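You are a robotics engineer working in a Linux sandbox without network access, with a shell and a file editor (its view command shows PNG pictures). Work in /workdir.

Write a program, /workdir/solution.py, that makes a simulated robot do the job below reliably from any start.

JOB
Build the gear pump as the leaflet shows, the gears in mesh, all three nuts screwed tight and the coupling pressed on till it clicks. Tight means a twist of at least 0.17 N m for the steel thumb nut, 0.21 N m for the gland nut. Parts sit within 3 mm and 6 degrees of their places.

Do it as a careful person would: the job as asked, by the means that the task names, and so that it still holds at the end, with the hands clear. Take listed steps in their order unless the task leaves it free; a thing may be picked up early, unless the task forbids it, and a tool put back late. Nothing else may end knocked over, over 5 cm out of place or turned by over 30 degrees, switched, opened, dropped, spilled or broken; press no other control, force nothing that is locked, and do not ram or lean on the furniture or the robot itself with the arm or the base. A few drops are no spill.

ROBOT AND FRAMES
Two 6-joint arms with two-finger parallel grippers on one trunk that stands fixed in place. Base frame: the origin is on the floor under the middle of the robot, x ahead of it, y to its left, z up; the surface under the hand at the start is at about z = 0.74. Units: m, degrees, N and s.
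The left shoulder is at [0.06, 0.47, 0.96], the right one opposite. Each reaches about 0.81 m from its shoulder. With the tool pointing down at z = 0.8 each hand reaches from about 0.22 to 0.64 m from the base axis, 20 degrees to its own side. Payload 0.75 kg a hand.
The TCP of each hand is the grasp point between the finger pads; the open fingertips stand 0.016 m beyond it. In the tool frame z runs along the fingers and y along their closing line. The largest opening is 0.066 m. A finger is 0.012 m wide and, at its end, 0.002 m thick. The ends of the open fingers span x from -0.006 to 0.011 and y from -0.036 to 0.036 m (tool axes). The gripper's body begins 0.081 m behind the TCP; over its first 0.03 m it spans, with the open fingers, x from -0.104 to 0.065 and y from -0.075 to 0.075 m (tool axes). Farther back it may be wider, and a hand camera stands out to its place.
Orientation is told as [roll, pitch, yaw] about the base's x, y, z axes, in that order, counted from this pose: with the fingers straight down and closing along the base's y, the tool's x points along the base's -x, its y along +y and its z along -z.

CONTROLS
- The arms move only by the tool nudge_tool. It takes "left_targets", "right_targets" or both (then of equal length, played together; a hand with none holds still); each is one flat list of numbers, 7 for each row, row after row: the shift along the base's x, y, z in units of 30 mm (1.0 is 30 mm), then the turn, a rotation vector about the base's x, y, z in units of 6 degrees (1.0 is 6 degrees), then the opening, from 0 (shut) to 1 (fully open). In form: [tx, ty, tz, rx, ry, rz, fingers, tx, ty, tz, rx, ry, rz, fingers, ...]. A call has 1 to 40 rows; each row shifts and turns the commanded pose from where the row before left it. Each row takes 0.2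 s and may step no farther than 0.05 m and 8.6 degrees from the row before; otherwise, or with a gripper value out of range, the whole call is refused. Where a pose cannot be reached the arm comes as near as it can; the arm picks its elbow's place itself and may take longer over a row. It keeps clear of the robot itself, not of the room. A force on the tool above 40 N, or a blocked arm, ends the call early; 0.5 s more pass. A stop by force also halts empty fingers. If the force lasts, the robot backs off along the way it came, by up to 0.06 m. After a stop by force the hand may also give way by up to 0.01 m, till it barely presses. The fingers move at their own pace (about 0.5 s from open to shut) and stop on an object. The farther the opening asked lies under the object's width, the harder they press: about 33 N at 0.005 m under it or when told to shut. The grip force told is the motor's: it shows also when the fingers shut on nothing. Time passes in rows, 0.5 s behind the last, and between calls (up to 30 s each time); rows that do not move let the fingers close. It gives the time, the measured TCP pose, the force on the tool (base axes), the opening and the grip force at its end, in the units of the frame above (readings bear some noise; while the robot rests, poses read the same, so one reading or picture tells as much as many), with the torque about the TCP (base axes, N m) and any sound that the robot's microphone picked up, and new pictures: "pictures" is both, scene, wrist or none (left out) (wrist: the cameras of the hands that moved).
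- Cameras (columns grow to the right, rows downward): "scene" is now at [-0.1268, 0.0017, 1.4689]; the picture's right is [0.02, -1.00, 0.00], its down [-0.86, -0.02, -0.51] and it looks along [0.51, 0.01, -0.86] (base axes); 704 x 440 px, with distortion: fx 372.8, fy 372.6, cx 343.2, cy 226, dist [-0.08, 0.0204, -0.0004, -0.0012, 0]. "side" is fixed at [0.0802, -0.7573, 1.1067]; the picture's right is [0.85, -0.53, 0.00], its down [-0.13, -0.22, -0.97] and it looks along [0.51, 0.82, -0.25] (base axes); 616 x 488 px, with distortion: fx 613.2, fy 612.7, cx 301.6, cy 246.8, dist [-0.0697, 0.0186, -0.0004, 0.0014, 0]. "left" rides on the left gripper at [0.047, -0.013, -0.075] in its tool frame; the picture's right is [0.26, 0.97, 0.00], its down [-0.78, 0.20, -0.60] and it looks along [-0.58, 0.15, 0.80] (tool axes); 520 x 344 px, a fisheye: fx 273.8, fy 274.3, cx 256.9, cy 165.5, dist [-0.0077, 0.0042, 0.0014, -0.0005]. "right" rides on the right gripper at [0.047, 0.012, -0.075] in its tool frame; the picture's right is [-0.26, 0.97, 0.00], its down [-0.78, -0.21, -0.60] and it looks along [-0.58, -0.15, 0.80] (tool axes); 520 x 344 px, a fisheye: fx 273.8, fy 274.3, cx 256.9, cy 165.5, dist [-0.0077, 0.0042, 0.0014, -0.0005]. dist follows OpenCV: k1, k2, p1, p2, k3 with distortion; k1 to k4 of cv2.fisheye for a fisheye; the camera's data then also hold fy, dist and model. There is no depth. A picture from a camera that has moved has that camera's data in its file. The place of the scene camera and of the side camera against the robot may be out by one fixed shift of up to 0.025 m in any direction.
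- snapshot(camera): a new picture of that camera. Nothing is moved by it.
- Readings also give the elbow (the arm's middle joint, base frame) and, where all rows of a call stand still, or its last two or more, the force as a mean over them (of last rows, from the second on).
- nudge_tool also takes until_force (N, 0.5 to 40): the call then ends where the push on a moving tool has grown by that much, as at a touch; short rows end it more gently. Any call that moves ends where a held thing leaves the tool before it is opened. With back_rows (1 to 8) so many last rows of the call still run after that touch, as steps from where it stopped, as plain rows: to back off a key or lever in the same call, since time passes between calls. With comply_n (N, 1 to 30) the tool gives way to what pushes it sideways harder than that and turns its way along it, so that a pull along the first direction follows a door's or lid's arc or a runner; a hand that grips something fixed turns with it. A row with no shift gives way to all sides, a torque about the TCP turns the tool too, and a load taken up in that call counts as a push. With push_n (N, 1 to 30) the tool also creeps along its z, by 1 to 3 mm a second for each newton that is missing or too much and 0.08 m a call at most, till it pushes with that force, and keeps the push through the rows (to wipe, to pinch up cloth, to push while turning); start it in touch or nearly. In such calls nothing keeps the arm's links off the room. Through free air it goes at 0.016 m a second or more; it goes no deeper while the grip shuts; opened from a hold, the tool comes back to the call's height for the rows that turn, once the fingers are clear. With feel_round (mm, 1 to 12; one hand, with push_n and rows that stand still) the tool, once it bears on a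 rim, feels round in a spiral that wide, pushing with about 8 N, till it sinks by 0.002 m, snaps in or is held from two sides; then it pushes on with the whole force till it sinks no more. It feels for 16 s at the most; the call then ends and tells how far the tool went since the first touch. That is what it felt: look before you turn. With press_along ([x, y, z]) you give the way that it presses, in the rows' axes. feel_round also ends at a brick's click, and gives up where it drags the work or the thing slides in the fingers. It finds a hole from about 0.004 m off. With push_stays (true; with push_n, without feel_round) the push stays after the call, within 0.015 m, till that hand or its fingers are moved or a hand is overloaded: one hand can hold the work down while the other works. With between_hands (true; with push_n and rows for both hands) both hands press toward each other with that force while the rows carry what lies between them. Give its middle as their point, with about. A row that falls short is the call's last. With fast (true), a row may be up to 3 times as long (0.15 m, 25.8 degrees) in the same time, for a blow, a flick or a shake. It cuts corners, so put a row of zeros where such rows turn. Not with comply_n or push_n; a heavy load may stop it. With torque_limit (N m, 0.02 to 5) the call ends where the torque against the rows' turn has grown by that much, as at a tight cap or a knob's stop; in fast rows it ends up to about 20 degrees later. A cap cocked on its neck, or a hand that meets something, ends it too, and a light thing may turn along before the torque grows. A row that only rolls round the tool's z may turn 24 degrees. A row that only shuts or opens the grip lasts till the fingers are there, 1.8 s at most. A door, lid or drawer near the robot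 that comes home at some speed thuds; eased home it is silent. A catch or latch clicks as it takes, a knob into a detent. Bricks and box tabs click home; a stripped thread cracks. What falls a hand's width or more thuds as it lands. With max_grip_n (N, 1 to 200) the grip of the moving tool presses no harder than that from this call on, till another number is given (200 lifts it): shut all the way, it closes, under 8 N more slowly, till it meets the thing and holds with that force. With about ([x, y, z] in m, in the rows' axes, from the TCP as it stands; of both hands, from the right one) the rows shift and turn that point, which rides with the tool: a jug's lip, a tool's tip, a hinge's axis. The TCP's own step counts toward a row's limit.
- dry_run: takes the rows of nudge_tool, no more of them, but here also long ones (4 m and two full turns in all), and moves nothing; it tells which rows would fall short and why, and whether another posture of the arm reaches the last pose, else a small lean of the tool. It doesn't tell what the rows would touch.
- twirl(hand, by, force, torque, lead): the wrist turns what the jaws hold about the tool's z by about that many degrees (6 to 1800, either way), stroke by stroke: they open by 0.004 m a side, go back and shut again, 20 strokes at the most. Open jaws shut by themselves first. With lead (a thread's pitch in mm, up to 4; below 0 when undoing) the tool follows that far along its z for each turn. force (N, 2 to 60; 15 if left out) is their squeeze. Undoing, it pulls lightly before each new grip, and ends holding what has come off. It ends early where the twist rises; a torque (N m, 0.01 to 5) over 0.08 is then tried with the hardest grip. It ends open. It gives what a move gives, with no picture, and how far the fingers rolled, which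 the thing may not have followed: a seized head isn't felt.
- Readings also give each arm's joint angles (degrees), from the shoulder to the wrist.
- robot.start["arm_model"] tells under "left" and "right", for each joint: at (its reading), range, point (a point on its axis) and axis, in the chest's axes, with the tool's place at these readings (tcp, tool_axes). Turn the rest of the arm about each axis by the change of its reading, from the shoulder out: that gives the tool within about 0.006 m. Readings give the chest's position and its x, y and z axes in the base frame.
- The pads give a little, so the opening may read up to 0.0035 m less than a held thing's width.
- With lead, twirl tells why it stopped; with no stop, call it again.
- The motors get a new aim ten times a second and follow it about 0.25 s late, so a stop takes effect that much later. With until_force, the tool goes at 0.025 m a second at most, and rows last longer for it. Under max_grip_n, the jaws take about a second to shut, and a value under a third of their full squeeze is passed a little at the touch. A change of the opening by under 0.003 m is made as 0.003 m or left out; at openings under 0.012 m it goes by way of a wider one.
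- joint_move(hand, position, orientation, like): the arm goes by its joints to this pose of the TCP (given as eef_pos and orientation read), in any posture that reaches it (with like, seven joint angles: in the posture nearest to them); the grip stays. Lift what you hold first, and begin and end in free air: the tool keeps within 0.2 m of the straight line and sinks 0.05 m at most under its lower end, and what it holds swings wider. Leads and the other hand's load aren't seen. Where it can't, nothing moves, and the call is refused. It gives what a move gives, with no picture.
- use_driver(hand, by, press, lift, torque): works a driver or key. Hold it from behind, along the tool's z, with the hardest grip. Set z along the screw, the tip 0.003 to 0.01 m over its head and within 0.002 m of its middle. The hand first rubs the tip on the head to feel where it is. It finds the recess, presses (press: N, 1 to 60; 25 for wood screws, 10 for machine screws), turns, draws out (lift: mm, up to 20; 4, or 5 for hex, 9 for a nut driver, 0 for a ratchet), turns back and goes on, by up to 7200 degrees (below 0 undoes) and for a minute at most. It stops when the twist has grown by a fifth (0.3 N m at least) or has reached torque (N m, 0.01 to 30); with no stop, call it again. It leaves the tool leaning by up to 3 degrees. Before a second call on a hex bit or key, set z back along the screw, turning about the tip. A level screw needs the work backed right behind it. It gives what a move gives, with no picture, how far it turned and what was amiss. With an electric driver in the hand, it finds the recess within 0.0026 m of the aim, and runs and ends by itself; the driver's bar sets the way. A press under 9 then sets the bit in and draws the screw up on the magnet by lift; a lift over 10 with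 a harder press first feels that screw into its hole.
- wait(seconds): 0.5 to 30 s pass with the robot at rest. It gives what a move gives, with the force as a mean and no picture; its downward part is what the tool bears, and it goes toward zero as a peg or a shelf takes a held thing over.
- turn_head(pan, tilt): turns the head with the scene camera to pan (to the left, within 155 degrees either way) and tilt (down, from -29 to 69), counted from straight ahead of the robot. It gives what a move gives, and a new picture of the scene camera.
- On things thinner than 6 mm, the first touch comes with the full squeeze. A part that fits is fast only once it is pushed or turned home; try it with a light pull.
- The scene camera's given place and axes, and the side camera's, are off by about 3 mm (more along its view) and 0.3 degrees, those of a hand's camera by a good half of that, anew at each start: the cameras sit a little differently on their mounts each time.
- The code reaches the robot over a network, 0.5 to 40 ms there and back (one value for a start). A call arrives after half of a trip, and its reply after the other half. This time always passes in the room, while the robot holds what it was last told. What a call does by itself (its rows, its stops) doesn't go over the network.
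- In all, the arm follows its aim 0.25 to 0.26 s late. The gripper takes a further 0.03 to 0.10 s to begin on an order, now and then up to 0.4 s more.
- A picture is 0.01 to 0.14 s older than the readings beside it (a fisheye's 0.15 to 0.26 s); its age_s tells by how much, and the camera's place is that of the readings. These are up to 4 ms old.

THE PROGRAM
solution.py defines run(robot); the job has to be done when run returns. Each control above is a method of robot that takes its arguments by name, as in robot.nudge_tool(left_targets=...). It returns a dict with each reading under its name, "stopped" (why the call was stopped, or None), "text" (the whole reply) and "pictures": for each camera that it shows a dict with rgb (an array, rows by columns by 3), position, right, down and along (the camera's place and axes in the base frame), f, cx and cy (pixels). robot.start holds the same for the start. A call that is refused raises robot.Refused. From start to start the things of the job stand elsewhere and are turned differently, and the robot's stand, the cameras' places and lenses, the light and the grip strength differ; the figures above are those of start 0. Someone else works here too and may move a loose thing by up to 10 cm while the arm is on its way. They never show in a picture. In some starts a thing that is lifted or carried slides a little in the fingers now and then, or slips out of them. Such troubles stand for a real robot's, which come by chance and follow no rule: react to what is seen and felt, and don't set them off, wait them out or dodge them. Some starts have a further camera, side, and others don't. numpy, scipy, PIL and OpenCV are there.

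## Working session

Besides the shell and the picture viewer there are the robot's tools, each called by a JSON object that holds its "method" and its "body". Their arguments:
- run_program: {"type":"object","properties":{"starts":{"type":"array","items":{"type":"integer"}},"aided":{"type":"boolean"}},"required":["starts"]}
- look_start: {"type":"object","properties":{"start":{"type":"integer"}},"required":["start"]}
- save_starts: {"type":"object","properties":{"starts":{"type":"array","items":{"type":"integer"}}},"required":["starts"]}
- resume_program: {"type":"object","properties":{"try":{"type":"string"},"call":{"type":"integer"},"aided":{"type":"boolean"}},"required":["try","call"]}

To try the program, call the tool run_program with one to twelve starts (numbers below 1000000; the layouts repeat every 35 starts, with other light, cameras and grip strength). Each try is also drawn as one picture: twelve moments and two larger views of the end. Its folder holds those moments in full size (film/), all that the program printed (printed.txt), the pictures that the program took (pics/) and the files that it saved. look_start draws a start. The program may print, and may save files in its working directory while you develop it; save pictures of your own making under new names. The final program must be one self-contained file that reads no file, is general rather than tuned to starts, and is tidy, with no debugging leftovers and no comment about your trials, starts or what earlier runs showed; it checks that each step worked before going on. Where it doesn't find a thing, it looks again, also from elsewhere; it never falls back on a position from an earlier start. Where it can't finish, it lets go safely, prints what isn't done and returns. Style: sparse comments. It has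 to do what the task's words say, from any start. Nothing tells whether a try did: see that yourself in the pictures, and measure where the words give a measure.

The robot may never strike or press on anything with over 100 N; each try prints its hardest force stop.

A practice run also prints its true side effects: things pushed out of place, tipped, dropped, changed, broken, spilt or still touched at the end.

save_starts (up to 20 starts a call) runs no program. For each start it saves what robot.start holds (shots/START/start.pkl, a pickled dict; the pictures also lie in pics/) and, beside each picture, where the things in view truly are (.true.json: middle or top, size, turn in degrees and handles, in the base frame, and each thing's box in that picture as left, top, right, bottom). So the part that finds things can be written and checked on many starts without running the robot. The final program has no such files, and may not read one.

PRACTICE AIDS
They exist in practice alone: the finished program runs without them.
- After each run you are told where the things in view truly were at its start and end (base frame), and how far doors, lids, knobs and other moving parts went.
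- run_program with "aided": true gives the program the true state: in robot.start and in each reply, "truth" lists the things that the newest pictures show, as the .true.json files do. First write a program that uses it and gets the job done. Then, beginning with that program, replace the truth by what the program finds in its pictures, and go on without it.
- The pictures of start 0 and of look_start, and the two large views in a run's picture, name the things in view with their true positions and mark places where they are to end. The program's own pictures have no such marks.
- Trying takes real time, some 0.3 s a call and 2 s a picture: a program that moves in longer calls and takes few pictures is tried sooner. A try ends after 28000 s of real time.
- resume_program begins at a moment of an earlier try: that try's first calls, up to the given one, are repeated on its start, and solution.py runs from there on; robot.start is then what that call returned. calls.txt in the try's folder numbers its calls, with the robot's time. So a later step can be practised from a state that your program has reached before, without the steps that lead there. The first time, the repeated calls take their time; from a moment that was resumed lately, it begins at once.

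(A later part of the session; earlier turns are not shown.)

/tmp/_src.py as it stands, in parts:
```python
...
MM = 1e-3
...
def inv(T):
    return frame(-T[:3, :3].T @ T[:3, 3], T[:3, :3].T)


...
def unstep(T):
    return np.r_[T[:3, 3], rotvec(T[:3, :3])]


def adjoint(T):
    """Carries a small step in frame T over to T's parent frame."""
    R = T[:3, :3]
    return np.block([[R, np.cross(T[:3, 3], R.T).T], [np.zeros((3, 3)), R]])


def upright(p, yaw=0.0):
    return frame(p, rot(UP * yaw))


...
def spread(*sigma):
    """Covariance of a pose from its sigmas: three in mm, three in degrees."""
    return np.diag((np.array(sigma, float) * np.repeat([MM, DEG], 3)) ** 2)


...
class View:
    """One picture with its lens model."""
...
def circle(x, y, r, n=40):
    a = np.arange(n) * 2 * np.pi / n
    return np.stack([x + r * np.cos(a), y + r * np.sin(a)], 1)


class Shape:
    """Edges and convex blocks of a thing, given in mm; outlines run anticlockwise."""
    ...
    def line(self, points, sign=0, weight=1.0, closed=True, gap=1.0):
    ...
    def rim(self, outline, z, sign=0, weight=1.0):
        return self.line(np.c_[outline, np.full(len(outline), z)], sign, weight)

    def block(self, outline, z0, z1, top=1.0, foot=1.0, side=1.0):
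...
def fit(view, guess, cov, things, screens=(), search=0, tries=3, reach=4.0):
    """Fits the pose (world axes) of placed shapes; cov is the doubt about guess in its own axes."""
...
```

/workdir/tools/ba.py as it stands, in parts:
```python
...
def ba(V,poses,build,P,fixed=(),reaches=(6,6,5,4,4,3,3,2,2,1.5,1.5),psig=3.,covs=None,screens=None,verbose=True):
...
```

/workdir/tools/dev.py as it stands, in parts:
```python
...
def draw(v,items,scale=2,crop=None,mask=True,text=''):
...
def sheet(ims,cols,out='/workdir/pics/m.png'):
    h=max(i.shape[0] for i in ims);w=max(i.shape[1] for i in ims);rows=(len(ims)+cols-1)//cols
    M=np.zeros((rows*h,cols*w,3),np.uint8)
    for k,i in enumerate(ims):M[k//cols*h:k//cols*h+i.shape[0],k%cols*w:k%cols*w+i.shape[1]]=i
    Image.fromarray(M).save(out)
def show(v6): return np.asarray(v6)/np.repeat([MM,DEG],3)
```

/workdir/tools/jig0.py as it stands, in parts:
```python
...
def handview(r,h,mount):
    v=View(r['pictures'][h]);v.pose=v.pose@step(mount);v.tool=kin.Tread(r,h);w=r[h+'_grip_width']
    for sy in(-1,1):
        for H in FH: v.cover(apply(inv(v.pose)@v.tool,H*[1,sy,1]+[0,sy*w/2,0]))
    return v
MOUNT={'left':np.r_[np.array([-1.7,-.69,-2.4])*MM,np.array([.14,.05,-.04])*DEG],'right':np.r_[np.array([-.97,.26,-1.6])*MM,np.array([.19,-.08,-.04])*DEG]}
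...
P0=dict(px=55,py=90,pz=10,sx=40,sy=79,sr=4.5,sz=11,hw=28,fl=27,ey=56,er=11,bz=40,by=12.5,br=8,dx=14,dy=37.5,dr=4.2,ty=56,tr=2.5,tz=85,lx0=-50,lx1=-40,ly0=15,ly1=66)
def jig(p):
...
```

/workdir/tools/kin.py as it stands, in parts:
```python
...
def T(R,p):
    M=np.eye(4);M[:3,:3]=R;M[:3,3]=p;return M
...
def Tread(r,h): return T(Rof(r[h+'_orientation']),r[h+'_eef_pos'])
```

```bash
cd /workdir && for f in dev ba jig0 jig1 fing kin explib; do echo "#### $f"; cat tools/$f.py; done; cat exp3.py
```

```text
#### dev
import sys,pickle,glob,json,os
sys.path.insert(0,'/workdir/tools')
def load_src(pattern='[a-y]_*.py'):
    g={}
    code=''.join(open(f).read() for f in sorted(glob.glob('/workdir/src/'+pattern)))
    open('/tmp/_src.py','w').write(code)
    exec(compile(code,'/tmp/_src.py','exec'),g);return g
globals().update({k:v for k,v in load_src().items() if not k.startswith('__')})
from PIL import Image
np.set_printoptions(precision=2,suppress=True,linewidth=200)
def bright(v): return (255*(v.rgb/max(120,np.percentile(v.rgb,98))).clip(0,1)**.7).astype(np.uint8)
def draw(v,items,scale=2,crop=None,mask=True,text=''):
    im=bright(v)
    if mask: im[v.free==0]=(im[v.free==0]*[.8,.8,1]).astype(np.uint8)
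    x0,y0,x1,y1=crop or (0,0,im.shape[1],im.shape[0])
    im=cv2.resize(im[y0:y1,x0:x1],None,fx=scale,fy=scale,interpolation=cv2.INTER_CUBIC)
    for it in items:
        pose,things=it[:2];screens=it[2] if len(it)>2 else ()
        T=inv(v.pose)@pose;o=Outline(v,T,things,[(s,inv(pose)@p) for s,p in screens])
        if not len(o):continue
        off,q=o.match(v,1.5)
        for u,a,b in zip(o.uv,off,q):
            c=(0,255,0) if abs(a)<.8 and b>.4 else (255,0,0)
            p=((u-[x0,y0])+.5)*scale-.5
            cv2.circle(im,(int(p[0]*16),int(p[1]*16)),int(8*max(1,scale*.5)),c,-1,cv2.LINE_AA,4)
    cv2.putText(im,text,(3,14),0,.5,(255,255,0),1,cv2.LINE_AA)
    return im
def sheet(ims,cols,out='/workdir/pics/m.png'):
    h=max(i.shape[0] for i in ims);w=max(i.shape[1] for i in ims);rows=(len(ims)+cols-1)//cols
    M=np.zeros((rows*h,cols*w,3),np.uint8)
    for k,i in enumerate(ims):M[k//cols*h:k//cols*h+i.shape[0],k%cols*w:k%cols*w+i.shape[1]]=i
    Image.fromarray(M).save(out)
def show(v6): return np.asarray(v6)/np.repeat([MM,DEG],3)
#### ba
from dev import *
def ba(V,poses,build,P,fixed=(),reaches=(6,6,5,4,4,3,3,2,2,1.5,1.5),psig=3.,covs=None,screens=None,verbose=True):
    P=dict(P);names=[k for k in P if k not in fixed];n=len(names);P0=dict(P);poses=list(poses);poses0=list(poses)
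    I=np.eye(4)
    for r in reaches:
        S=build(P);Sd=[[build({**P,k:P[k]+sg*1e-5}) for sg in(1,-1)] for k in names]
        rows=[];sup=[]
        for i,v in enumerate(V):
            T=inv(v.pose)@poses[i];sc=[(s,inv(poses[i])@p) for s,p in (screens[i] if screens else ())]
            o=Outline(v,T,[(S,I)],sc)
            if len(o)<5: rows.append(None);sup.append(0);continue
            off,q=o.match(v,r)
            Jp=np.einsum('ni,nij->nj',o.normal,o.slopes(v,T));Jg=np.zeros((len(o),n))
            eye=inv(T)[:3,3];e=S.outline_from(eye)
            from scipy.spatial import cKDTree
            idx=cKDTree(e[:,:3]).query(o.points)[1]
            for j in range(n):
                for sg,Sx in zip((1,-1),Sd[j]):
                    e2=Sx.outline_from(eye)
                    if e2.shape==e.shape and np.abs(e2-e)[:,:3].max()<1e-6:
                        Jg[:,j]=sg*((v.project(apply(T,e2[idx,:3]))-o.uv)*o.normal).sum(1)/1e-5;break
            rows.append((Jp,Jg,off,q*o.weight));sup.append(((np.abs(off)<.8)*q*o.weight).sum()/o.weight.sum())
        d=np.zeros(n+6*len(V))
        for width in(r,r/2,r/3,r/3):
            H=np.zeros((len(d),len(d)));b=np.zeros(len(d))
            H[:n,:n]+=np.eye(n)/psig**2;b[:n]-=np.array([P[k]-P0[k] for k in names])/psig**2
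            for i,row in enumerate(rows):
                ix=np.r_[np.arange(n),n+6*i+np.arange(6)];pr=np.linalg.inv(covs[i] if covs else spread(10,10,10,3,3,3))
                H[np.ix_(ix[n:],ix[n:])]+=pr;b[ix[n:]]-=pr@unstep(inv(poses0[i])@poses[i])
                if row is None:continue
                Jp,Jg,off,w=row;J=np.c_[Jg,Jp];w=w/(1+((off-J@d[ix])/width)**2)**2/.5**2
                H[np.ix_(ix,ix)]+=(J.T*w)@J;b[ix]+=(J.T*w)@off
            d=np.linalg.solve(H,b)
        for j,k in enumerate(names):P[k]+=d[j]
        poses=[p@step(d[n+6*i:n+6*i+6]) for i,p in enumerate(poses)]
    sd=np.sqrt(np.diag(np.linalg.inv(H))[:n])
    if verbose: print(' '.join(f'{k}={P[k]:.2f}({s:.2f})' for k,s in zip(names,sd)));print('support',np.array(sup))
    return P,poses
#### jig0
from dev import *
import kin
FH=[np.array([[8.7,0,16],[8.7,2.3,16],[-.9,0,16],[-.9,2.3,16],[22,29,-48],[22,5,-48],[-28,7,-60],[-28,30,-60]])*MM,
    np.array([[x,y,z] for x,z in((20,-43),(27,-45),(31,-52),(29,-60),(25,-72),(-24,-72),(-28,-55)) for y in(5,33)])*MM]
def handview(r,h,mount):
    v=View(r['pictures'][h]);v.pose=v.pose@step(mount);v.tool=kin.Tread(r,h);w=r[h+'_grip_width']
    for sy in(-1,1):
        for H in FH: v.cover(apply(inv(v.pose)@v.tool,H*[1,sy,1]+[0,sy*w/2,0]))
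    return v
MOUNT={'left':np.r_[np.array([-1.7,-.69,-2.4])*MM,np.array([.14,.05,-.04])*DEG],'right':np.r_[np.array([-.97,.26,-1.6])*MM,np.array([.19,-.08,-.04])*DEG]}
def lozenge(hw,fl,ey,er):
    d=np.array([hw,fl-ey]);a=np.arctan2(d[1],d[0])+np.arccos(er/np.linalg.norm(d))
    t=np.linspace(a,np.pi-a,14);half=np.vstack([[hw,fl],np.c_[er*np.cos(t),ey+er*np.sin(t)],[-hw,fl]]);return np.vstack([half,-half])
def rect(x0,x1,y0,y1): return np.array([[x0,y0],[x1,y0],[x1,y1],[x0,y1]],float)
P0=dict(px=55,py=90,pz=10,sx=40,sy=79,sr=4.5,sz=11,hw=28,fl=27,ey=56,er=11,bz=40,by=12.5,br=8,dx=14,dy=37.5,dr=4.2,ty=56,tr=2.5,tz=85,lx0=-50,lx1=-40,ly0=15,ly1=66)
def jig(p):
    class o:pass
    o.__dict__;p=type('P',(),p)
    s=Shape().block(rect(-p.px,p.px,-p.py,p.py),0,p.pz,top=.6)
    s.rim(rect(p.lx0,p.lx1,p.ly0,p.ly1),p.pz,-1)
    for a in(-1,1):
        for b in(-1,1): s.rim(circle(a*p.sx,b*p.sy,p.sr),p.sz,-1,.5)
    s.block(lozenge(p.hw,p.fl,p.ey,p.er),p.pz,p.bz,foot=0,side=.3)
    for b in(-1,1):
        s.rim(circle(0,b*p.by,p.br),p.bz,1,1.5).rim(circle(p.dx,b*p.dy,p.dr),p.bz,1,1.5)
        s.block(circle(0,b*p.ty,p.tr,24),p.bz,p.tz,top=.5,foot=0,side=.5)
    s.block(rect(-52,52,-8,8),p.pz+6,p.pz+22,0,0,0)
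    return s
if __name__=='__main__':
    D=pickle.load(open('/workdir/runs/005_start0/log.pkl','rb'))
    V=[handview(e['r'],e['h'],MOUNT[e['h']]) for e in D['log'] if e['tag']=='jig']
    S=jig(P0);J=upright([.57,.03,.74]);ims=[]
    import time;t=time.time()
    for i,v in enumerate(V):
        f=fit(v,J,spread(10,10,15,3,3,2),[(S,np.eye(4))],search=45,tries=6,reach=6)
        print(i,show(unstep(inv(J)@f.pose)),round(f.support,2),int(f.count))
        ims.append(draw(v,[(f.pose,[(S,np.eye(4))])],1,text=str(i)))
    print(time.time()-t)
    sheet(ims,4)
#### jig1
from jig0 import *
from ba import ba
D=pickle.load(open('/workdir/runs/005_start0/log.pkl','rb'))
E=[(e['r'],e['h']) for e in D['log'] if e['tag']=='jig'];E=[E[i] for i in(0,1,5,8,9,10,11,13,16,17,18)]
L=pickle.load(open('/workdir/runs/004_start0/log.pkl','rb'));E+=[(L[i],'left') for i in(2,3,4,7,8)]+[(L[-1],'right')]
V=[handview(r,h,MOUNT[h]) for r,h in E]
P={**P0,'px':53,'ty':55,'tz':78,'dy':36}
J=upright([.57,.03,.74])
for it in range(3):
    S=jig(P)
    poses=[fit(v,J,spread(10,10,15,3,3,2),[(S,np.eye(4))],search=45,tries=6,reach=6).pose for v in V]
    P,poses=ba(V,poses,jig,P,fixed=['py'])
pickle.dump((P,poses),open('/tmp/jig.pkl','wb'))
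S=jig(P)
for p in poses:print(show(unstep(inv(J)@p)))
sheet([draw(V[i],[(poses[i],[(S,np.eye(4))])],2,crop=(60,0,520,230),text=str(i)) for i in(0,1,3,4,7,8)],2)
#### fing
import sys,pickle;sys.path.insert(0,'/workdir/tools');sys.path.insert(0,'/workdir/src')
from a_geom import *
import cam, kin
from PIL import Image
np.set_printoptions(precision=2,suppress=True,linewidth=200)
items=[]
def add(key,r,h):
    p=r['pictures'][h];C=inv(kin.Tread(r,h))@frame(p['position'],cam.Rc(p))
    g=cv2.GaussianBlur(p['rgb'].astype(np.float32).mean(2),(0,0),.6)
    items.append(dict(key=key,h=h,p=p,C=C,w=r[h+'_grip_width'],g=g))
for i in range(35):
    s=pickle.load(open(f'/workdir/shots/{i}/start.pkl','rb'))
    for h in('left','right'): add((i,h),s,h)
D=pickle.load(open('/workdir/runs/005_start0/log.pkl','rb'))
for e in D['log']:
    if e['tag']=='fing' and e['g']>0: add((0,e['h']),e['r'],e['h'])
NOM={h:frame(np.mean([it['C'][:3,3] for it in items if it['h']==h],0),[it for it in items if it['h']==h][0]['C'][:3,:3]) for h in('left','right')}
print(NOM['left'][:3,3]*1e3,NOM['right'][:3,3]*1e3)
keys=sorted({it['key'] for it in items})
# finger (mm): A outer front edge, B tip edge, C inner back edge
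g0=np.array([8,1,16, 21,10,-20,  8,0,16,-2.5,0,16,  -2.5,0,16,-16,0,-20.])
mount={k:np.zeros(6) for k in keys}
def pts(g,w,sy):
    L=g.reshape(3,2,3)*MM;out=[]
    for (a,b),ts in zip(L,(np.linspace(.12,.9,10),np.linspace(.25,.75,4),np.linspace(.1,1,10))):
        P=a+ts[:,None]*(b-a);out.append(P)
    P=np.vstack(out);P=P*[1,sy,1]+[0,sy*w/2,0];return P
def pr(it,g,m,sy): return cam.projc(it['p'],apply(inv(NOM[it['h']]@step(m)),pts(g,it['w'],sy)))
def measure(it,g,m,R):
    out=[]
    for sy in(-1,1):
        uv=pr(it,g,m,sy);n=np.zeros_like(uv)
        for a,b in((0,10),(10,14),(14,24)):
            t=unit(np.gradient(uv[a:b],axis=0));n[a:b]=np.stack([t[:,1],-t[:,0]],1)
        c=(uv[5]+uv[19])/2
        n*=np.sign(((uv-c)*n).sum(1))[:,None]
        s=np.arange(-R-1,R+1.01,.25);q=(uv[:,None]+s[None,:,None]*n[:,None]).astype(np.float32)
        prof=cv2.remap(it['g'],q[...,0],q[...,1],cv2.INTER_CUBIC);d=ndimage.gaussian_filter1d(prof,2,axis=1,order=1)[:,4:-4]
        k=d.argmax(1);ok=(d.max(1)>2.5)&(k>0)&(k<d.shape[1]-1)
        out.append((sy,uv+s[4:-4][k][:,None]*n,n,ok))
    return out
g=g0.copy()
for R in(14,10,6,4,2.5,2):
    M=[measure(it,g,mount[it['key']],R) for it in items]
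    def res_it(it,m_,g,m): return np.concatenate([(((pr(it,g,m,sy)-e)*n).sum(1))[ok] for sy,e,n,ok in m_])
    free=[0,1,2,3,4,6,7,8,9,10,11,12,13,14,15,16]
    def f(x):
        gg=g0.copy();gg[free]=x[:len(free)];mm=x[len(free):].reshape(-1,6)*np.repeat([MM,.15*DEG],3)
        r=[res_it(it,m_,gg,mm[keys.index(it['key'])])/.3 for it,m_ in zip(items,M)]
        r=np.concatenate(r);r=np.sign(r)*np.sqrt(4*np.log1p(r*r/4))
        con=[(gg[2]-16)*20,(gg[8]-gg[11])*20,(gg[9]-gg[12])*5,(gg[10]-gg[13])*5,(gg[11]-gg[14])*20,(gg[8]-gg[2])*20]
        return np.r_[r,x[len(free):],(gg-g0)/3,con]
    x=np.r_[g[free],np.concatenate([mount[k]/np.repeat([MM,.15*DEG],3) for k in keys])]
    from scipy.sparse import lil_matrix
    n=len(f(x));S=lil_matrix((n,len(x)));o=0
    for it,m_ in zip(items,M):
        c=sum(ok.sum() for *_,ok in m_);S[o:o+c,:len(free)]=1;j=len(free)+6*keys.index(it['key']);S[o:o+c,j:j+6]=1;o+=c
    for j in range(len(x)-len(free)):S[o+j,len(free)+j]=1
    S[o+len(x)-len(free):,:len(free)]=1
    sol=least_squares(f,x,jac_sparsity=S,max_nfev=15);x=sol.x
    g[free]=x[:len(free)]
    for k,m in zip(keys,x[len(free):].reshape(-1,6)):mount[k]=m*np.repeat([MM,.15*DEG],3)
    print(R,o,np.median(np.abs(sol.fun[:o]))*.3,g)
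for h in('left','right'):
    A=np.array([mount[k] for k in keys if k[1]==h])/np.repeat([MM,DEG],3);print(h,A.mean(0),A.std(0),A[0])
ims=[]
for it in items[-8:]:
    im=(255*(it['p']['rgb']/200.).clip(0,1)**.5).astype(np.uint8);im=np.ascontiguousarray(im)
    for sy in(-1,1):
        for u in pr(it,g,mount[it['key']],sy): cv2.circle(im,(int(round(u[0])),int(round(u[1]))),1,(255,0,0),-1)
    ims.append(im)
Image.fromarray(np.vstack([np.hstack(ims[:4]),np.hstack(ims[4:])])).save('/workdir/pics/m.png')
#### kin
import numpy as np
from scipy.spatial.transform import Rotation as Rot
DOWN=np.diag([-1.,1,-1])
def Rof(o): return Rot.from_euler('xyz',o,degrees=True).as_matrix()@DOWN
def expm(w): return Rot.from_rotvec(w).as_matrix()
def logm(R): return Rot.from_matrix(R).as_rotvec()
def T(R,p):
    M=np.eye(4);M[:3,:3]=R;M[:3,3]=p;return M
class Kin:
    def __init__(s,start,h):
        m=start['arm_model'][h];i=[0,1,3,4,5,6];c=np.array(start['chest position'])
        s.q0=np.radians(np.array(m['at'])[i]);s.pt=np.array(m['point'])[i]+c
        a=np.array(m['axis'])[i];s.ax=a/np.linalg.norm(a,axis=1)[:,None]
        u,_,v=np.linalg.svd(np.array(m['tool_axes']).T);s.T0=T(u@v,np.array(m['tcp'])+c)
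    def fk(s,q,jac=False):
        M=np.eye(4);A=[];P=[]
        for k in range(6):
            A.append(M[:3,:3]@s.ax[k]);P.append(M[:3,:3]@s.pt[k]+M[:3,3])
            R=expm(s.ax[k]*(q[k]-s.q0[k]));M=M@T(R,s.pt[k]-R@s.pt[k])
        M=M@s.T0
        if not jac:return M
        A=np.array(A);return M,np.vstack([np.cross(A,M[:3,3]-np.array(P)).T,A.T])
    def ik(s,G,q):
        q=np.array(q,float)
        for _ in range(30):
            M,J=s.fk(q,True);e=np.r_[G[:3,3]-M[:3,3],logm(G[:3,:3]@M[:3,:3].T)]
            if np.abs(e).max()<1e-7:break
            d=np.linalg.solve(J.T@J+1e-7*np.eye(6),J.T@e);q+=d*min(1,.3/np.abs(d).max())
        return q
def qread(r,h): return np.radians(np.array(r[h+'_joint angles'])[[0,1,3,4,5,6]])
def Tread(r,h): return T(Rof(r[h+'_orientation']),r[h+'_eef_pos'])
#### explib
import pickle
LOG=[]
def pose(p,heading=0,lean=0):
    return T(Rot.from_euler('yz',[-lean,heading],degrees=True).as_matrix()@DOWN,p)
class Arm:
    def __init__(s,robot,h):
        s.r=robot;s.h=h;s.C=Tread(robot.start,h);s.g=1.;s.K=Kin(robot.start,h);s.sh=s.K.pt[1];s.last=robot.start
    def reach(s,G): return np.linalg.norm(G[:3,3]-.2*G[:3,2]-s.sh)
    def aim(s,p,dh=0,lean=0,r=.59):
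        d=np.array(p)-s.sh;h=np.degrees(np.arctan2(d[1],d[0]))+dh
        while s.reach(pose(p,h,lean))>r and lean<70: lean+=1
        return pose(p,h,lean)
    def go(s,G,g=None,still=2,step=.03,tag=None,**k):
        if g is not None:s.g=g
        d=G[:3,3]-s.C[:3,3];w=np.degrees(logm(G[:3,:3]@s.C[:3,:3].T))
        n=int(max(1,np.ceil(np.linalg.norm(d)/step),np.ceil(np.linalg.norm(w)/8)))
        rows=(list(d/n/.03)+list(w/n/6)+[s.g])*n+[0,0,0,0,0,0,s.g]*still
        r=s.r.nudge_tool(**{s.h+'_targets':[float(x) for x in rows]},**k)
        s.C=G.copy();s.last=r
        LOG.append(dict(h=s.h,C=s.C.copy(),g=s.g,r=r,tag=tag))
        if r['stopped']:print('STOP',r['stopped'])
        return r
def save(robot):
    pickle.dump(dict(start=robot.start,log=LOG),open('log.pkl','wb'))
def run(robot):
    L=Arm(robot,'left');R=Arm(robot,'right')
    R.go(pose([.3,-.3,1.0]))
    J=np.array([.57,.03,.77]);rng=np.random.default_rng(int(robot.start['left_eef_pos'][0]*1e4))
    for A,sg in((L,1),(R,-1)):
        n=0
        while n<13:
            p=np.array([rng.uniform(.33,.55),sg*rng.uniform(-.02,.28),rng.uniform(.81,.95)])
            if p[0]>.47 and p[2]<.87: continue
            d=J-p;h=np.degrees(np.arctan2(d[1],d[0]))+rng.uniform(-12,12)+sg*5
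            lean=rng.uniform(-10,45);G=pose(p,h,lean)
            c=G[:3,:3].T@(J-p)-[.047,0,-.075];a=np.degrees(np.arctan2(-c[0],c[2]))
            if not 17<a<42 or A.reach(G)>.59 or np.linalg.norm(c)>.27 or abs(h+sg*40)>50: continue
            q=A.K.ik(G,qread(A.last,A.h))
            if q[4]<.3: continue
            n+=1
            M=A.C.copy();M[2,3]=max(M[2,3],.9)
            if A.reach(M)<.6:A.go(M,still=0)
            M=G.copy();M[2,3]=max(p[2]+.015,.9)
            if A.reach(M)<.6:A.go(M,still=0)
            A.go(G,still=3,pictures='wrist',tag='jig')
            if n%3==0:
                for s in (1,-1):
                    A.go(A.K.fk(q+s*np.radians([1.5,-2.2,2,2,2,2])),still=0);A.go(G,still=3,pictures='wrist',tag='back%d'%s)
        M=A.C.copy();M[2,3]=max(M[2,3],.9);A.go(M)
        A.go(pose([.3,sg*.3,1.0]))
    save(robot)
```

View /workdir/start0/pics/000_scene.png

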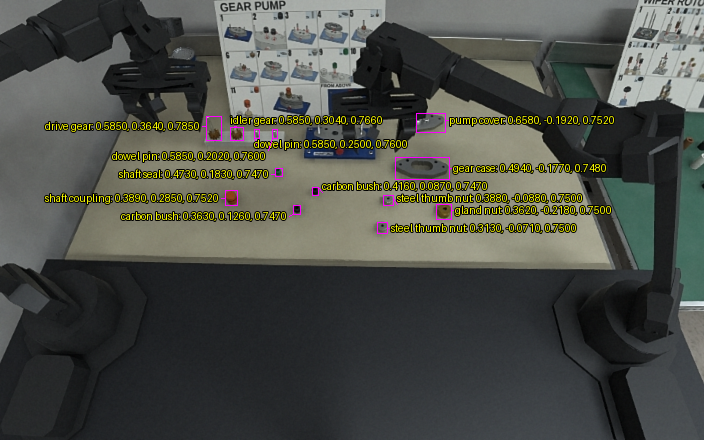

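```bash
cd /workdir && cat > tools/jig2.py <<'E'
from jig0 import *
from ba import ba
D=pickle.load(open('/workdir/runs/005_start0/log.pkl','rb'))
E=[(e['r'],e['h']) for e in D['log'] if e['tag']=='jig'];E=[E[i] for i in(0,1,5,8,9,10,11,13,16,17,18)]
L=pickle.load(open('/workdir/runs/004_start0/log.pkl','rb'));E+=[(L[i],'left') for i in(2,3,4,7,8)]+[(L[-1],'right')]
D=pickle.load(open('/workdir/runs/007_start0/log.pkl','rb'))
E+=[(e['r'],e['h']) for e in D['log'] if e['tag']=='jig']
V=[handview(r,h,MOUNT[h]) for r,h in E]
P={**P0,'px':52.3,'py':92.8,'pz':10,'sx':40.5,'sy':81,'sr':5.1,'sz':14,'ey':54,'er':13,'bz':41,'ty':54,'tr':3,'tz':78,'dy':36,'dr':3.6,'lx0':-49,'lx1':-38.5,'ly0':16.5,'ly1':68}
P={**P,'px':51.5,'py':91.4,'pz':9.7,'sx':40,'sy':80,'bz':40.7}
J=upright([.57,.03,.74])
for it in range(2):
    S=jig(P)
    poses=[fit(v,J,spread(10,10,15,3,3,2),[(S,np.eye(4))],search=45,tries=6,reach=6).pose for v in V]
    P,poses=ba(V,poses,jig,P,fixed=['ty','ey'])
pickle.dump((P,poses),open('/tmp/jig.pkl','wb'))
S=jig(P)
for p,(r,h) in zip(poses,E):print(h,show(unstep(inv(J)@p)))
sheet([draw(V[i],[(poses[i],[(S,np.eye(4))])],1,text=str(i)) for i in range(17,41,2)],3)
E
time python3 tools/jig2.py
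```

```text
px=51.65(0.03) py=91.62(0.04) pz=9.70(0.03) sx=40.02(0.04) sy=80.01(0.05) sr=5.12(0.03) sz=14.14(0.05) hw=28.13(0.02) fl=26.95(0.06) er=13.16(0.02) bz=40.81(0.04) by=12.50(0.02) br=7.86(0.01) dx=14.03(0.03) dy=35.97(0.03) dr=3.56(0.02) tr=2.82(0.02) tz=77.60(0.07) lx0=-48.71(0.04) lx1=-37.99(0.03) ly0=16.28(0.06) ly1=67.36(0.06)
support [0.86 0.77 0.84 0.86 0.88 0.86 0.74 0.82 0.72 0.83 0.79 0.82 0.84 0.88 0.85 0.81 0.9  0.83 0.75 0.75 0.87 0.73 0.87 0.74 0.71 0.78 0.76 0.83 0.72 0.78 0.79 0.82 0.78 0.85 0.81 0.82 0.81 0.85 0.78
 0.76 0.8  0.77 0.78]
px=53.05(0.03) py=93.89(0.04) pz=9.88(0.03) sx=41.11(0.04) sy=82.00(0.05) sr=5.26(0.03) sz=14.40(0.05) hw=28.94(0.03) fl=27.38(0.07) er=14.39(0.03) bz=41.72(0.04) by=12.82(0.02) br=8.07(0.01) dx=14.38(0.03) dy=36.89(0.03) dr=3.65(0.02) tr=1.50(0.02) tz=78.79(0.10) lx0=-50.00(0.04) lx1=-39.02(0.04) ly0=16.62(0.06) ly1=69.07(0.06)
support [0.85 0.76 0.82 0.86 0.88 0.85 0.74 0.77 0.69 0.82 0.77 0.82 0.84 0.89 0.83 0.79 0.9  0.81 0.73 0.75 0.86 0.72 0.86 0.75 0.7  0.77 0.75 0.8  0.72 0.77 0.79 0.82 0.77 0.84 0.81 0.82 0.83 0.84 0.77
 0.76 0.8  0.75 0.78]
left [ 4.63  2.18 -3.86  0.92  0.66 -1.54]
left [ 6.54  1.19 -3.4   1.27  0.48 -1.26]
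left [ 2.38  1.52 -4.04  0.95  0.77 -1.45]
left [ 2.91 -1.64 -4.91  0.48  1.01 -1.82]
left [ 2.15 -1.81 -4.87  0.1   1.14 -1.79]
left [-0.8  -3.92 -6.1   0.    1.22 -1.9 ]
left [ 0.84 -4.97 -3.21  0.26  0.65 -1.94]
right [ 4.77  0.93 -1.9   2.29  3.17 -3.31]
right [ 7.2   2.49 -0.02  2.17  2.7  -3.33]
right [ 8.16 -2.7  -2.86  1.37  2.34 -3.79]
right [ 9.11  1.78 -1.48  1.89  1.95 -3.74]
left [-0.24 -3.69 -7.72 -0.04  0.88 -1.95]
left [-0.18 -1.81 -5.87  0.02  1.02 -1.81]
left [ 1.28 -2.25 -3.9  -0.06  1.22 -1.78]
left [-0.26 -0.43 -4.09  0.33  1.31 -1.66]
left [ 0.49  1.51 -4.76  0.49  1.37 -1.61]
right [ 8.51 -7.26 -4.41  1.01  1.96 -3.79]
left [ 3.87 -6.39 -4.89  0.56  0.21 -1.73]
left [12.05  1.95 -2.08  1.04  0.03 -1.43]
left [10.37  1.   -4.23  0.92  0.66 -1.68]
left [ 2.25 -1.63 -5.81  0.73  0.85 -1.62]
left [10.26 -1.33 -4.65  1.29  0.11 -0.76]
left [ 1.5  -3.86 -6.26  0.33  1.12 -1.75]
left [ 9.78  0.86 -4.57  1.26  0.4  -0.98]
left [13.69 -0.34 -1.58  1.49 -0.69 -0.35]
left [10.58  2.65 -5.48  1.21  0.52 -0.98]
left [ 8.47 -1.09 -6.04  0.59  1.09 -1.74]
left [-1.46 -4.11 -5.63  0.19  1.19 -1.91]
left [ 6.43 -5.16 -6.56  0.84  0.83 -1.45]
left [-0.16 -6.12 -4.68  0.19  0.8  -1.88]
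right [ 12.27 -10.33  -6.92   2.27   2.52  -4.36]
right [ 9.13 -4.62 -4.79  1.36  2.12 -3.94]
right [12.75 -3.42 -4.16  1.66  2.8  -4.05]
right [10.99 -5.71 -4.29  1.74  2.26 -4.17]
right [10.83 -7.72 -6.91  1.8   2.6  -4.34]
right [ 10.12 -11.78  -6.09   2.51   1.43  -3.95]
right [ 7.95  5.89  0.12  1.84  2.91 -3.49]
right [ 7.57 -3.91 -7.58  2.06  2.82 -4.  ]
right [11.7  -6.94 -4.79  2.55  2.29 -4.08]
right [ 13.41 -10.82  -5.47   2.05   2.25  -4.48]
right [ 8.89 -7.44 -8.16  1.67  2.62 -4.31]
right [ 8.62 -3.01 -4.52  1.25  2.03 -3.75]
right [ 12.11 -10.85  -6.7    2.01   2.62  -4.44]
real	0m47.080s
user	0m56.740s
sys	0m2.668s
```

```bash
cd /workdir && sed -i "s/P,poses=ba(V,poses,jig,P,fixed=\['ty','ey'\])/P,poses=ba(V,poses,jig,P,fixed=['ty','ey','sx','sy','by','dx','dy','tr'])/" tools/jig2.py && time python3 tools/jig2.py | head -5; cp /tmp/jig.pkl /workdir/tools/jig.pkl
```

```text
px=51.64(0.02) py=91.58(0.03) pz=9.70(0.03) sr=5.11(0.03) sz=14.13(0.05) hw=28.14(0.02) fl=26.95(0.06) er=13.14(0.02) bz=40.80(0.04) br=7.86(0.01) dr=3.55(0.02) tz=77.46(0.07) lx0=-48.71(0.03) lx1=-37.99(0.03) ly0=16.28(0.06) ly1=67.35(0.06)
support [0.85 0.75 0.84 0.85 0.88 0.86 0.74 0.82 0.73 0.83 0.79 0.82 0.84 0.88 0.85 0.8  0.9  0.82 0.74 0.76 0.87 0.73 0.87 0.75 0.71 0.77 0.76 0.82 0.71 0.78 0.78 0.82 0.79 0.86 0.81 0.82 0.8  0.84 0.8
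 0.75 0.8  0.77 0.78]
px=51.64(0.02) py=91.59(0.03) pz=9.70(0.03) sr=5.11(0.03) sz=14.14(0.05) hw=28.14(0.02) fl=26.96(0.06) er=13.14(0.02) bz=40.80(0.04) br=7.86(0.01) dr=3.56(0.02) tz=77.44(0.07) lx0=-48.71(0.03) lx1=-37.99(0.03) ly0=16.28(0.06) ly1=67.36(0.06)
support [0.85 0.76 0.84 0.84 0.88 0.87 0.74 0.83 0.73 0.83 0.79 0.82 0.84 0.87 0.85 0.8  0.89 0.82 0.74 0.76 0.86 0.73 0.86 0.76 0.71 0.77 0.76 0.82 0.71 0.78 0.79 0.82 0.79 0.86 0.81 0.82 0.81 0.84 0.79
real	0m42.363s
user	0m52.307s
sys	0m2.403s
```

View /workdir/pics/m.png

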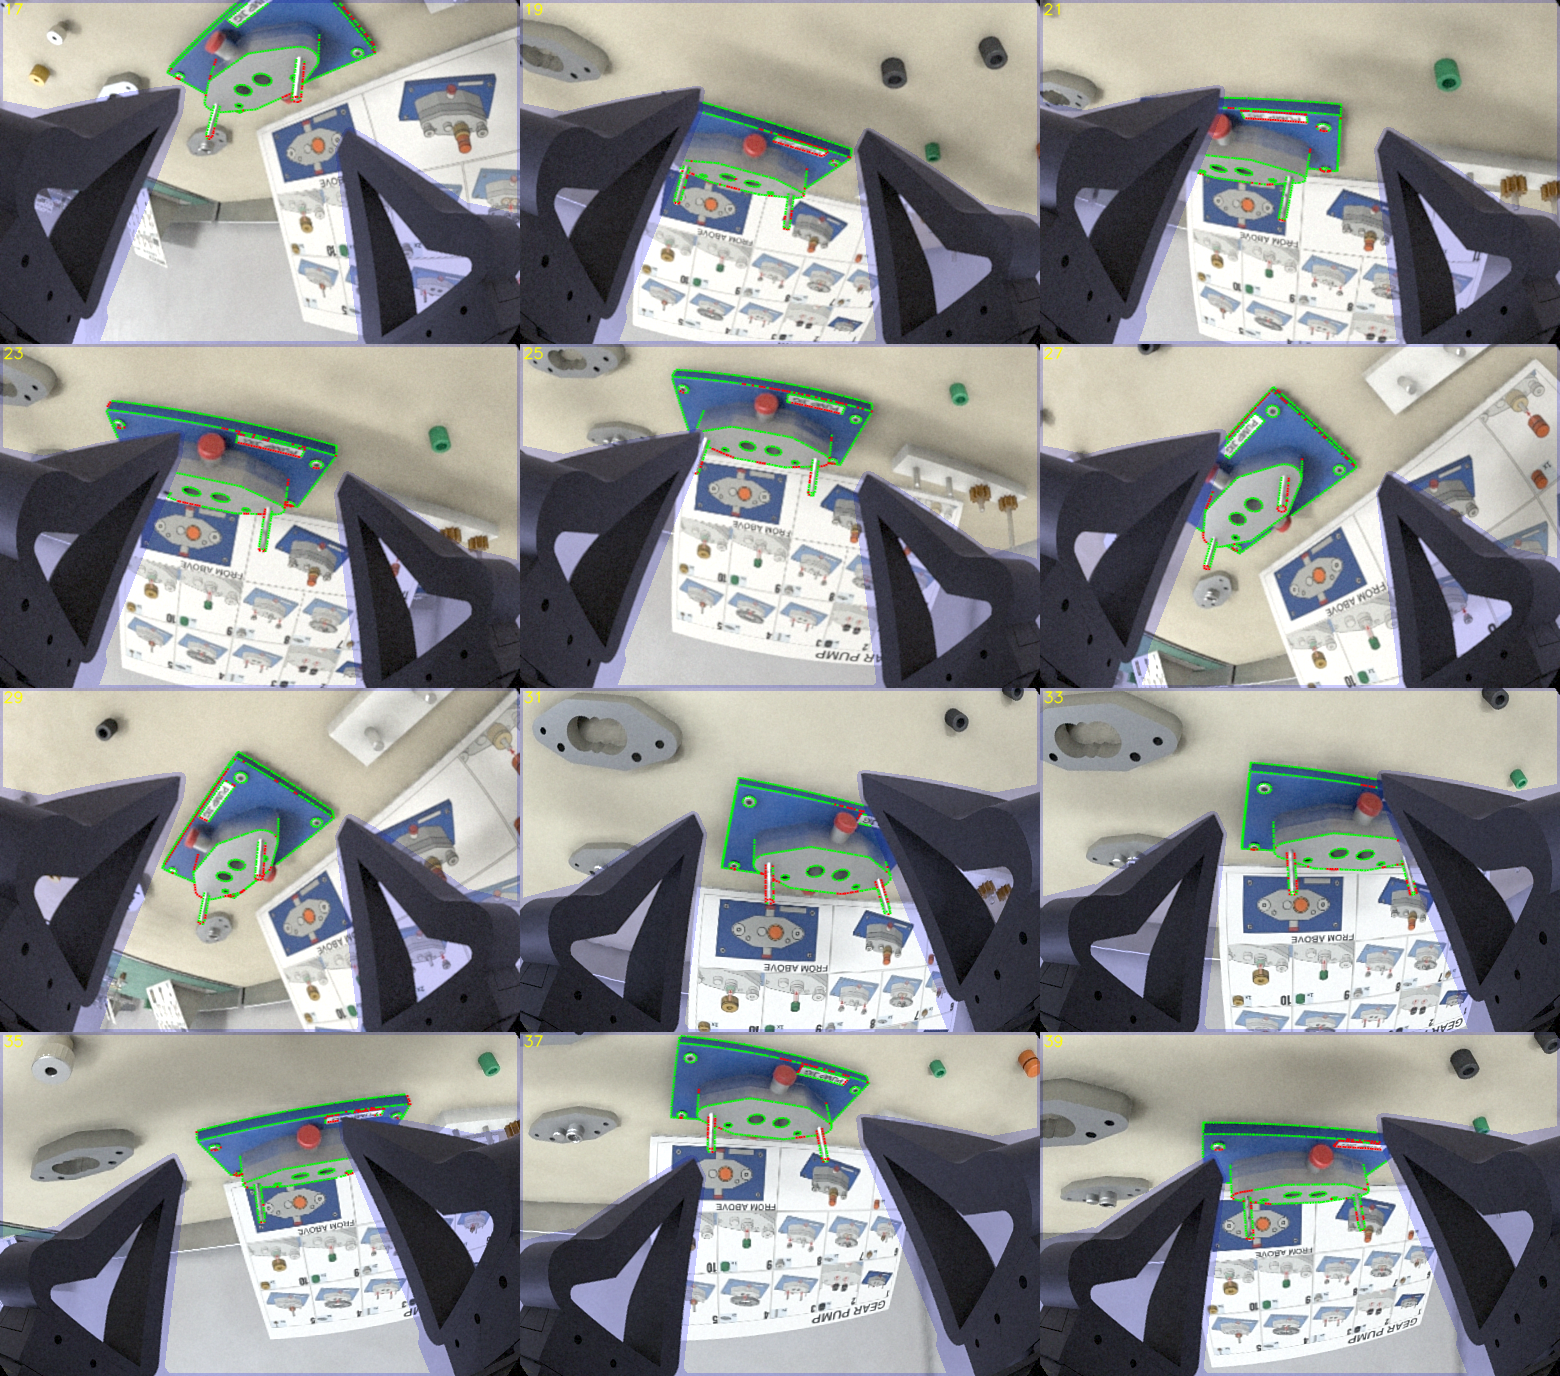

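```bash
cd /workdir && cat > src/c_models.py <<'E'


# ---------------------------------------------------------------- the things, in mm

def rectangle(x0, x1, y0, y1):
    return np.array([[x0, y0], [x1, y0], [x1, y1], [x0, y1]], float)


def lozenge(half=28.14, flat=26.96, end=54.0, radius=13.14):
    d = np.array([half, flat - end])
    a = np.arctan2(d[1], d[0]) + np.arccos(radius / np.linalg.norm(d))
    t = np.linspace(a, np.pi - a, 14)
    side = np.vstack([[half, flat], np.c_[radius * np.cos(t), end + radius * np.sin(t)], [-half, flat]])
    return np.vstack([side, -side])


BORE, DOWEL, STUD = (0.0, 12.5), (14.0, 36.0), (0.0, 54.0)
BODY_TOP, STUD_TOP = 40.8, 77.4
HERE = np.eye(4)


def jig_shape():
    s = Shape().block(rectangle(-51.64, 51.64, -91.59, 91.59), 0, 9.7, top=0.6)
    s.rim(rectangle(-48.71, -37.99, 16.28, 67.36), 9.7, -1, 0.5)
    s.block(lozenge(), 9.7, BODY_TOP, foot=0, side=0.3).block(rectangle(-52, 52, -8, 8), 15.7, 31.7, 0, 0, 0)
    for b in (-1, 1):
        for a in (-1, 1):
            s.rim(circle(a * 40, b * 80, 5.11), 14.14, -1, 0.5)
        s.rim(circle(0, b * BORE[1], 7.86), BODY_TOP, 1, 1.5)
        s.rim(circle(DOWEL[0], b * DOWEL[1], 3.56), BODY_TOP, 1, 1.5)
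        s.block(circle(0, b * STUD[1], 3, 24), BODY_TOP, STUD_TOP, top=0.3, foot=0, side=0.3)
    return s


JIG = jig_shape()
FINGER_EDGES = [[(8.72, 2.28, 15.92), (16.08, 17.07, -20), 0.12, 0.9], [(-0.94, 0, 15.78), (8.57, 0.09, 15.83), 0.2, 0.8],
                [(-13.59, 3.4, -20), (-0.93, 0, 15.78), 0.0, 0.9]]
FINGER_HULLS = [np.array([[8.7, 0, 16], [8.7, 2.3, 16], [-0.9, 0, 16], [-0.9, 2.3, 16],
                          [22, 29, -48], [22, 5, -48], [-28, 7, -60], [-28, 30, -60]]),
                np.array([[x, y, z] for y in (5, 33)
                          for x, z in ((20, -43), (27, -45), (31, -52), (29, -60), (25, -72), (-24, -72), (-28, -55))])]


def finger_shape(width):
    s = Shape()
    for side in (-1, 1):
        for a, b, t0, t1 in FINGER_EDGES:
            ends = np.array([np.add(a, t * np.subtract(b, a)) for t in (t0, t1)])
            s.line(((ends + [0, width / MM / 2, 0]) * [1, side, 1])[::side], 1, closed=False, gap=0.5)
    return s
E
cat > tools/mount.py <<'E'
from dev import *
import kin
def fit_mount(rs,h):
    p=rs[0]['pictures'][h];v=View(p);nom=inv(kin.Tread(rs[0],h))@v.pose
    prior=spread(1.2,1.2,2,.12,.12,.12);cam=nom.copy();out=[]
    for r in rs:
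        v=View(r['pictures'][h]);v.pose=cam
        A=adjoint(cam)
        f=fit(v,HERE,A@prior@A.T,[(finger_shape(r[h+'_grip_width']),HERE)],search=12,reach=5)
        out.append((v,f));cam=inv(f.pose)@cam
        prior=np.linalg.inv(np.linalg.inv(prior)+A.T@f.info@A)
    return unstep(inv(nom)@cam),out
if __name__=='__main__':
    ims=[]
    for i in range(12):
        s=pickle.load(open(f'/workdir/shots/{i}/start.pkl','rb'))
        for h in('left','right'):
            m,out=fit_mount([s],h);v,f=out[0];print(i,h,show(m),f.support,f.count)
            if i<3: ims.append(draw(v,[(f.pose,[(finger_shape(s[h+'_grip_width']),HERE)])],1))
    sheet(ims,2)
E
python3 tools/mount.py
```

```text
0 left [ 0.06  0.7  -2.13 -0.01  0.01 -0.02] 0.03596402800007659 9.242755196019683
0 right [ 0.39 -1.79  0.65  0.02  0.    0.01] 0.1858647576452463 48.69656650305453
1 left [-0.75  1.81 -1.43 -0.03  0.   -0.06] 0.18756376948640097 48.57901629697785
1 right [ 1.52  0.04 -0.16 -0.    0.03  0.01] 0.1074169259119146 28.03581766300971
2 left [ 0.39  1.57 -0.69 -0.02  0.02 -0.04] 0.08411202931498621 21.785015592581427
2 right [ 0.71 -0.57 -1.84  0.02  0.01 -0.03] 0.2064097135038665 53.25370608399756
3 left [-0.15  0.06  0.41 -0.   -0.01  0.01] 0.07888605750241208 20.668147065631963
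3 right [ 2.53 -1.56 -1.09  0.02  0.06 -0.04] 0.24822150777647148 64.28937051410611
4 left [-1.24 -0.46 -1.45  0.   -0.03 -0.  ] 0.09157976551478884 23.8107390338451
4 right [ 1.69 -0.57  1.24  0.02  0.03 -0.02] 0.1554798272274504 40.735714733592005
5 left [ 0.25  1.06 -0.65 -0.01  0.    0.01] 0.06020053517723314 15.652139146080616
5 right [-1.13  0.13  0.13 -0.01 -0.02  0.  ] 0.05311433272318578 13.86284084075149
6 left [-1.53 -0.42  1.09  0.   -0.03 -0.  ] 0.15016194682677111 39.64275396226758
6 right [ 1.16 -0.01 -0.19 -0.    0.03  0.01] 0.17547527254715417 45.79904613480724
7 left [-0.32  0.44  1.07 -0.01 -0.   -0.02] 0.10568290934245525 27.900288066408187
7 right [ 2.21 -2.68  1.39  0.04  0.04  0.03] 0.16615795160750116 43.86569922438031
8 left [ 0.02  1.47  0.97 -0.03 -0.01  0.02] 0.09684247382102626 25.37272814110888
8 right [-0.74 -1.91 -1.33  0.04 -0.01  0.02] 0.11392715920609889 29.621061393585713
9 left [-1.66 -0.61 -2.12  0.01 -0.03  0.  ] 0.05828744829242791 15.0381616594464
9 right [ 0.98 -1.13  0.74  0.01  0.03  0.02] 0.0911299091817526 23.87603620561918
10 left [-1.29 -0.27  0.9   0.01 -0.02  0.  ] 0.05506934036432953 14.538305856182998
10 right [ 0.14 -0.77  0.29  0.01  0.    0.01] 0.10193709415667172 26.60558157489132
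11 left [ 0.01  0.35  2.55  0.   -0.01 -0.01] 0.16796374301403605 44.67835564173359
11 right [-0.41  0.06  0.02 -0.01 -0.01  0.  ] 0.08845270021472935 23.17460745625909
```

```bash
cd /workdir && sed -i 's/\[::side\], 1, closed=False/[::side], -1, closed=False/' src/c_models.py && python3 tools/mount.py
```

```text
0 left [-1.54 -0.42 -1.69  0.03  0.   -0.04] 0.9868171006215737 255.58562906098757
0 right [-0.76  0.52 -0.8   0.02 -0.06 -0.03] 0.955958889885513 246.63739359046235
1 left [ 0.57  0.37 -0.02 -0.01  0.05 -0.04] 0.9927612038479904 260.1034354081735
1 right [ 0.33 -1.35  0.91  0.11 -0.02  0.08] 0.9771915195100048 257.97856115064127
2 left [ 1.9  -0.14  1.05  0.01  0.07  0.16] 0.9788383652523784 258.4133284266279
2 right [ 1.47 -0.28 -0.01  0.05  0.04  0.1 ] 0.9540051301364164 248.99533896560467
3 left [1.64 0.78 1.62 0.04 0.02 0.17] 0.9855732914913855 260.19134895372576
3 right [ 1.54 -0.73 -1.56  0.04 -0.01  0.15] 0.9932755461461947 256.26509090571824
4 left [ 0.73 -1.94  1.4   0.06 -0.   -0.13] 0.9930965342619353 264.1636781136748
4 right [ 2.46 -0.31  3.4   0.07  0.02  0.14] 0.953343570542054 253.58938976418636
5 left [1.9  0.1  0.51 0.02 0.01 0.04] 0.9930621191459177 261.17533733537635
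5 right [ 1.56 -1.85  3.35  0.08 -0.03  0.  ] 0.9697018410389346 258.91039155739554
6 left [-1.46 -0.41 -2.36  0.05 -0.   -0.23] 0.9948455318235925 256.67014721048685
6 right [-0.01  1.15 -0.97 -0.04 -0.04 -0.01] 0.9691774260667141 251.01695335127894
7 left [ 1.17 -0.93  3.    0.03  0.02 -0.06] 0.9681211549845243 259.45646953585253
7 right [ 0.68 -0.51  1.24 -0.02 -0.04  0.12] 0.9581083953911229 251.98250798786532
8 left [ 0.31  1.33 -2.54 -0.01  0.   -0.  ] 0.9860442555059457 252.4273294095221
8 right [-2.06  0.45 -2.88 -0.08 -0.05 -0.06] 0.9134531150630447 233.84399745613945
9 left [-1.31 -1.26  5.55  0.08  0.03 -0.16] 0.9935803558493256 268.2666960793179
9 right [-0.33 -0.6   1.35  0.11 -0.04  0.3 ] 0.9753125185892383 256.50719238896966
10 left [ 0.97 -0.47  0.06  0.11  0.08 -0.11] 0.9735025748781168 256.0311771929447
10 right [ 1.09 -0.33  1.89  0.07 -0.04  0.11] 0.9486418656403717 249.49281066341774
11 left [ 1.24  1.56  1.57 -0.1   0.01  0.12] 0.9915926200069572 261.7804516818367
11 right [ 1.05 -1.66  1.91  0.01 -0.    0.01] 0.9763593208774167 258.73522003251543
```

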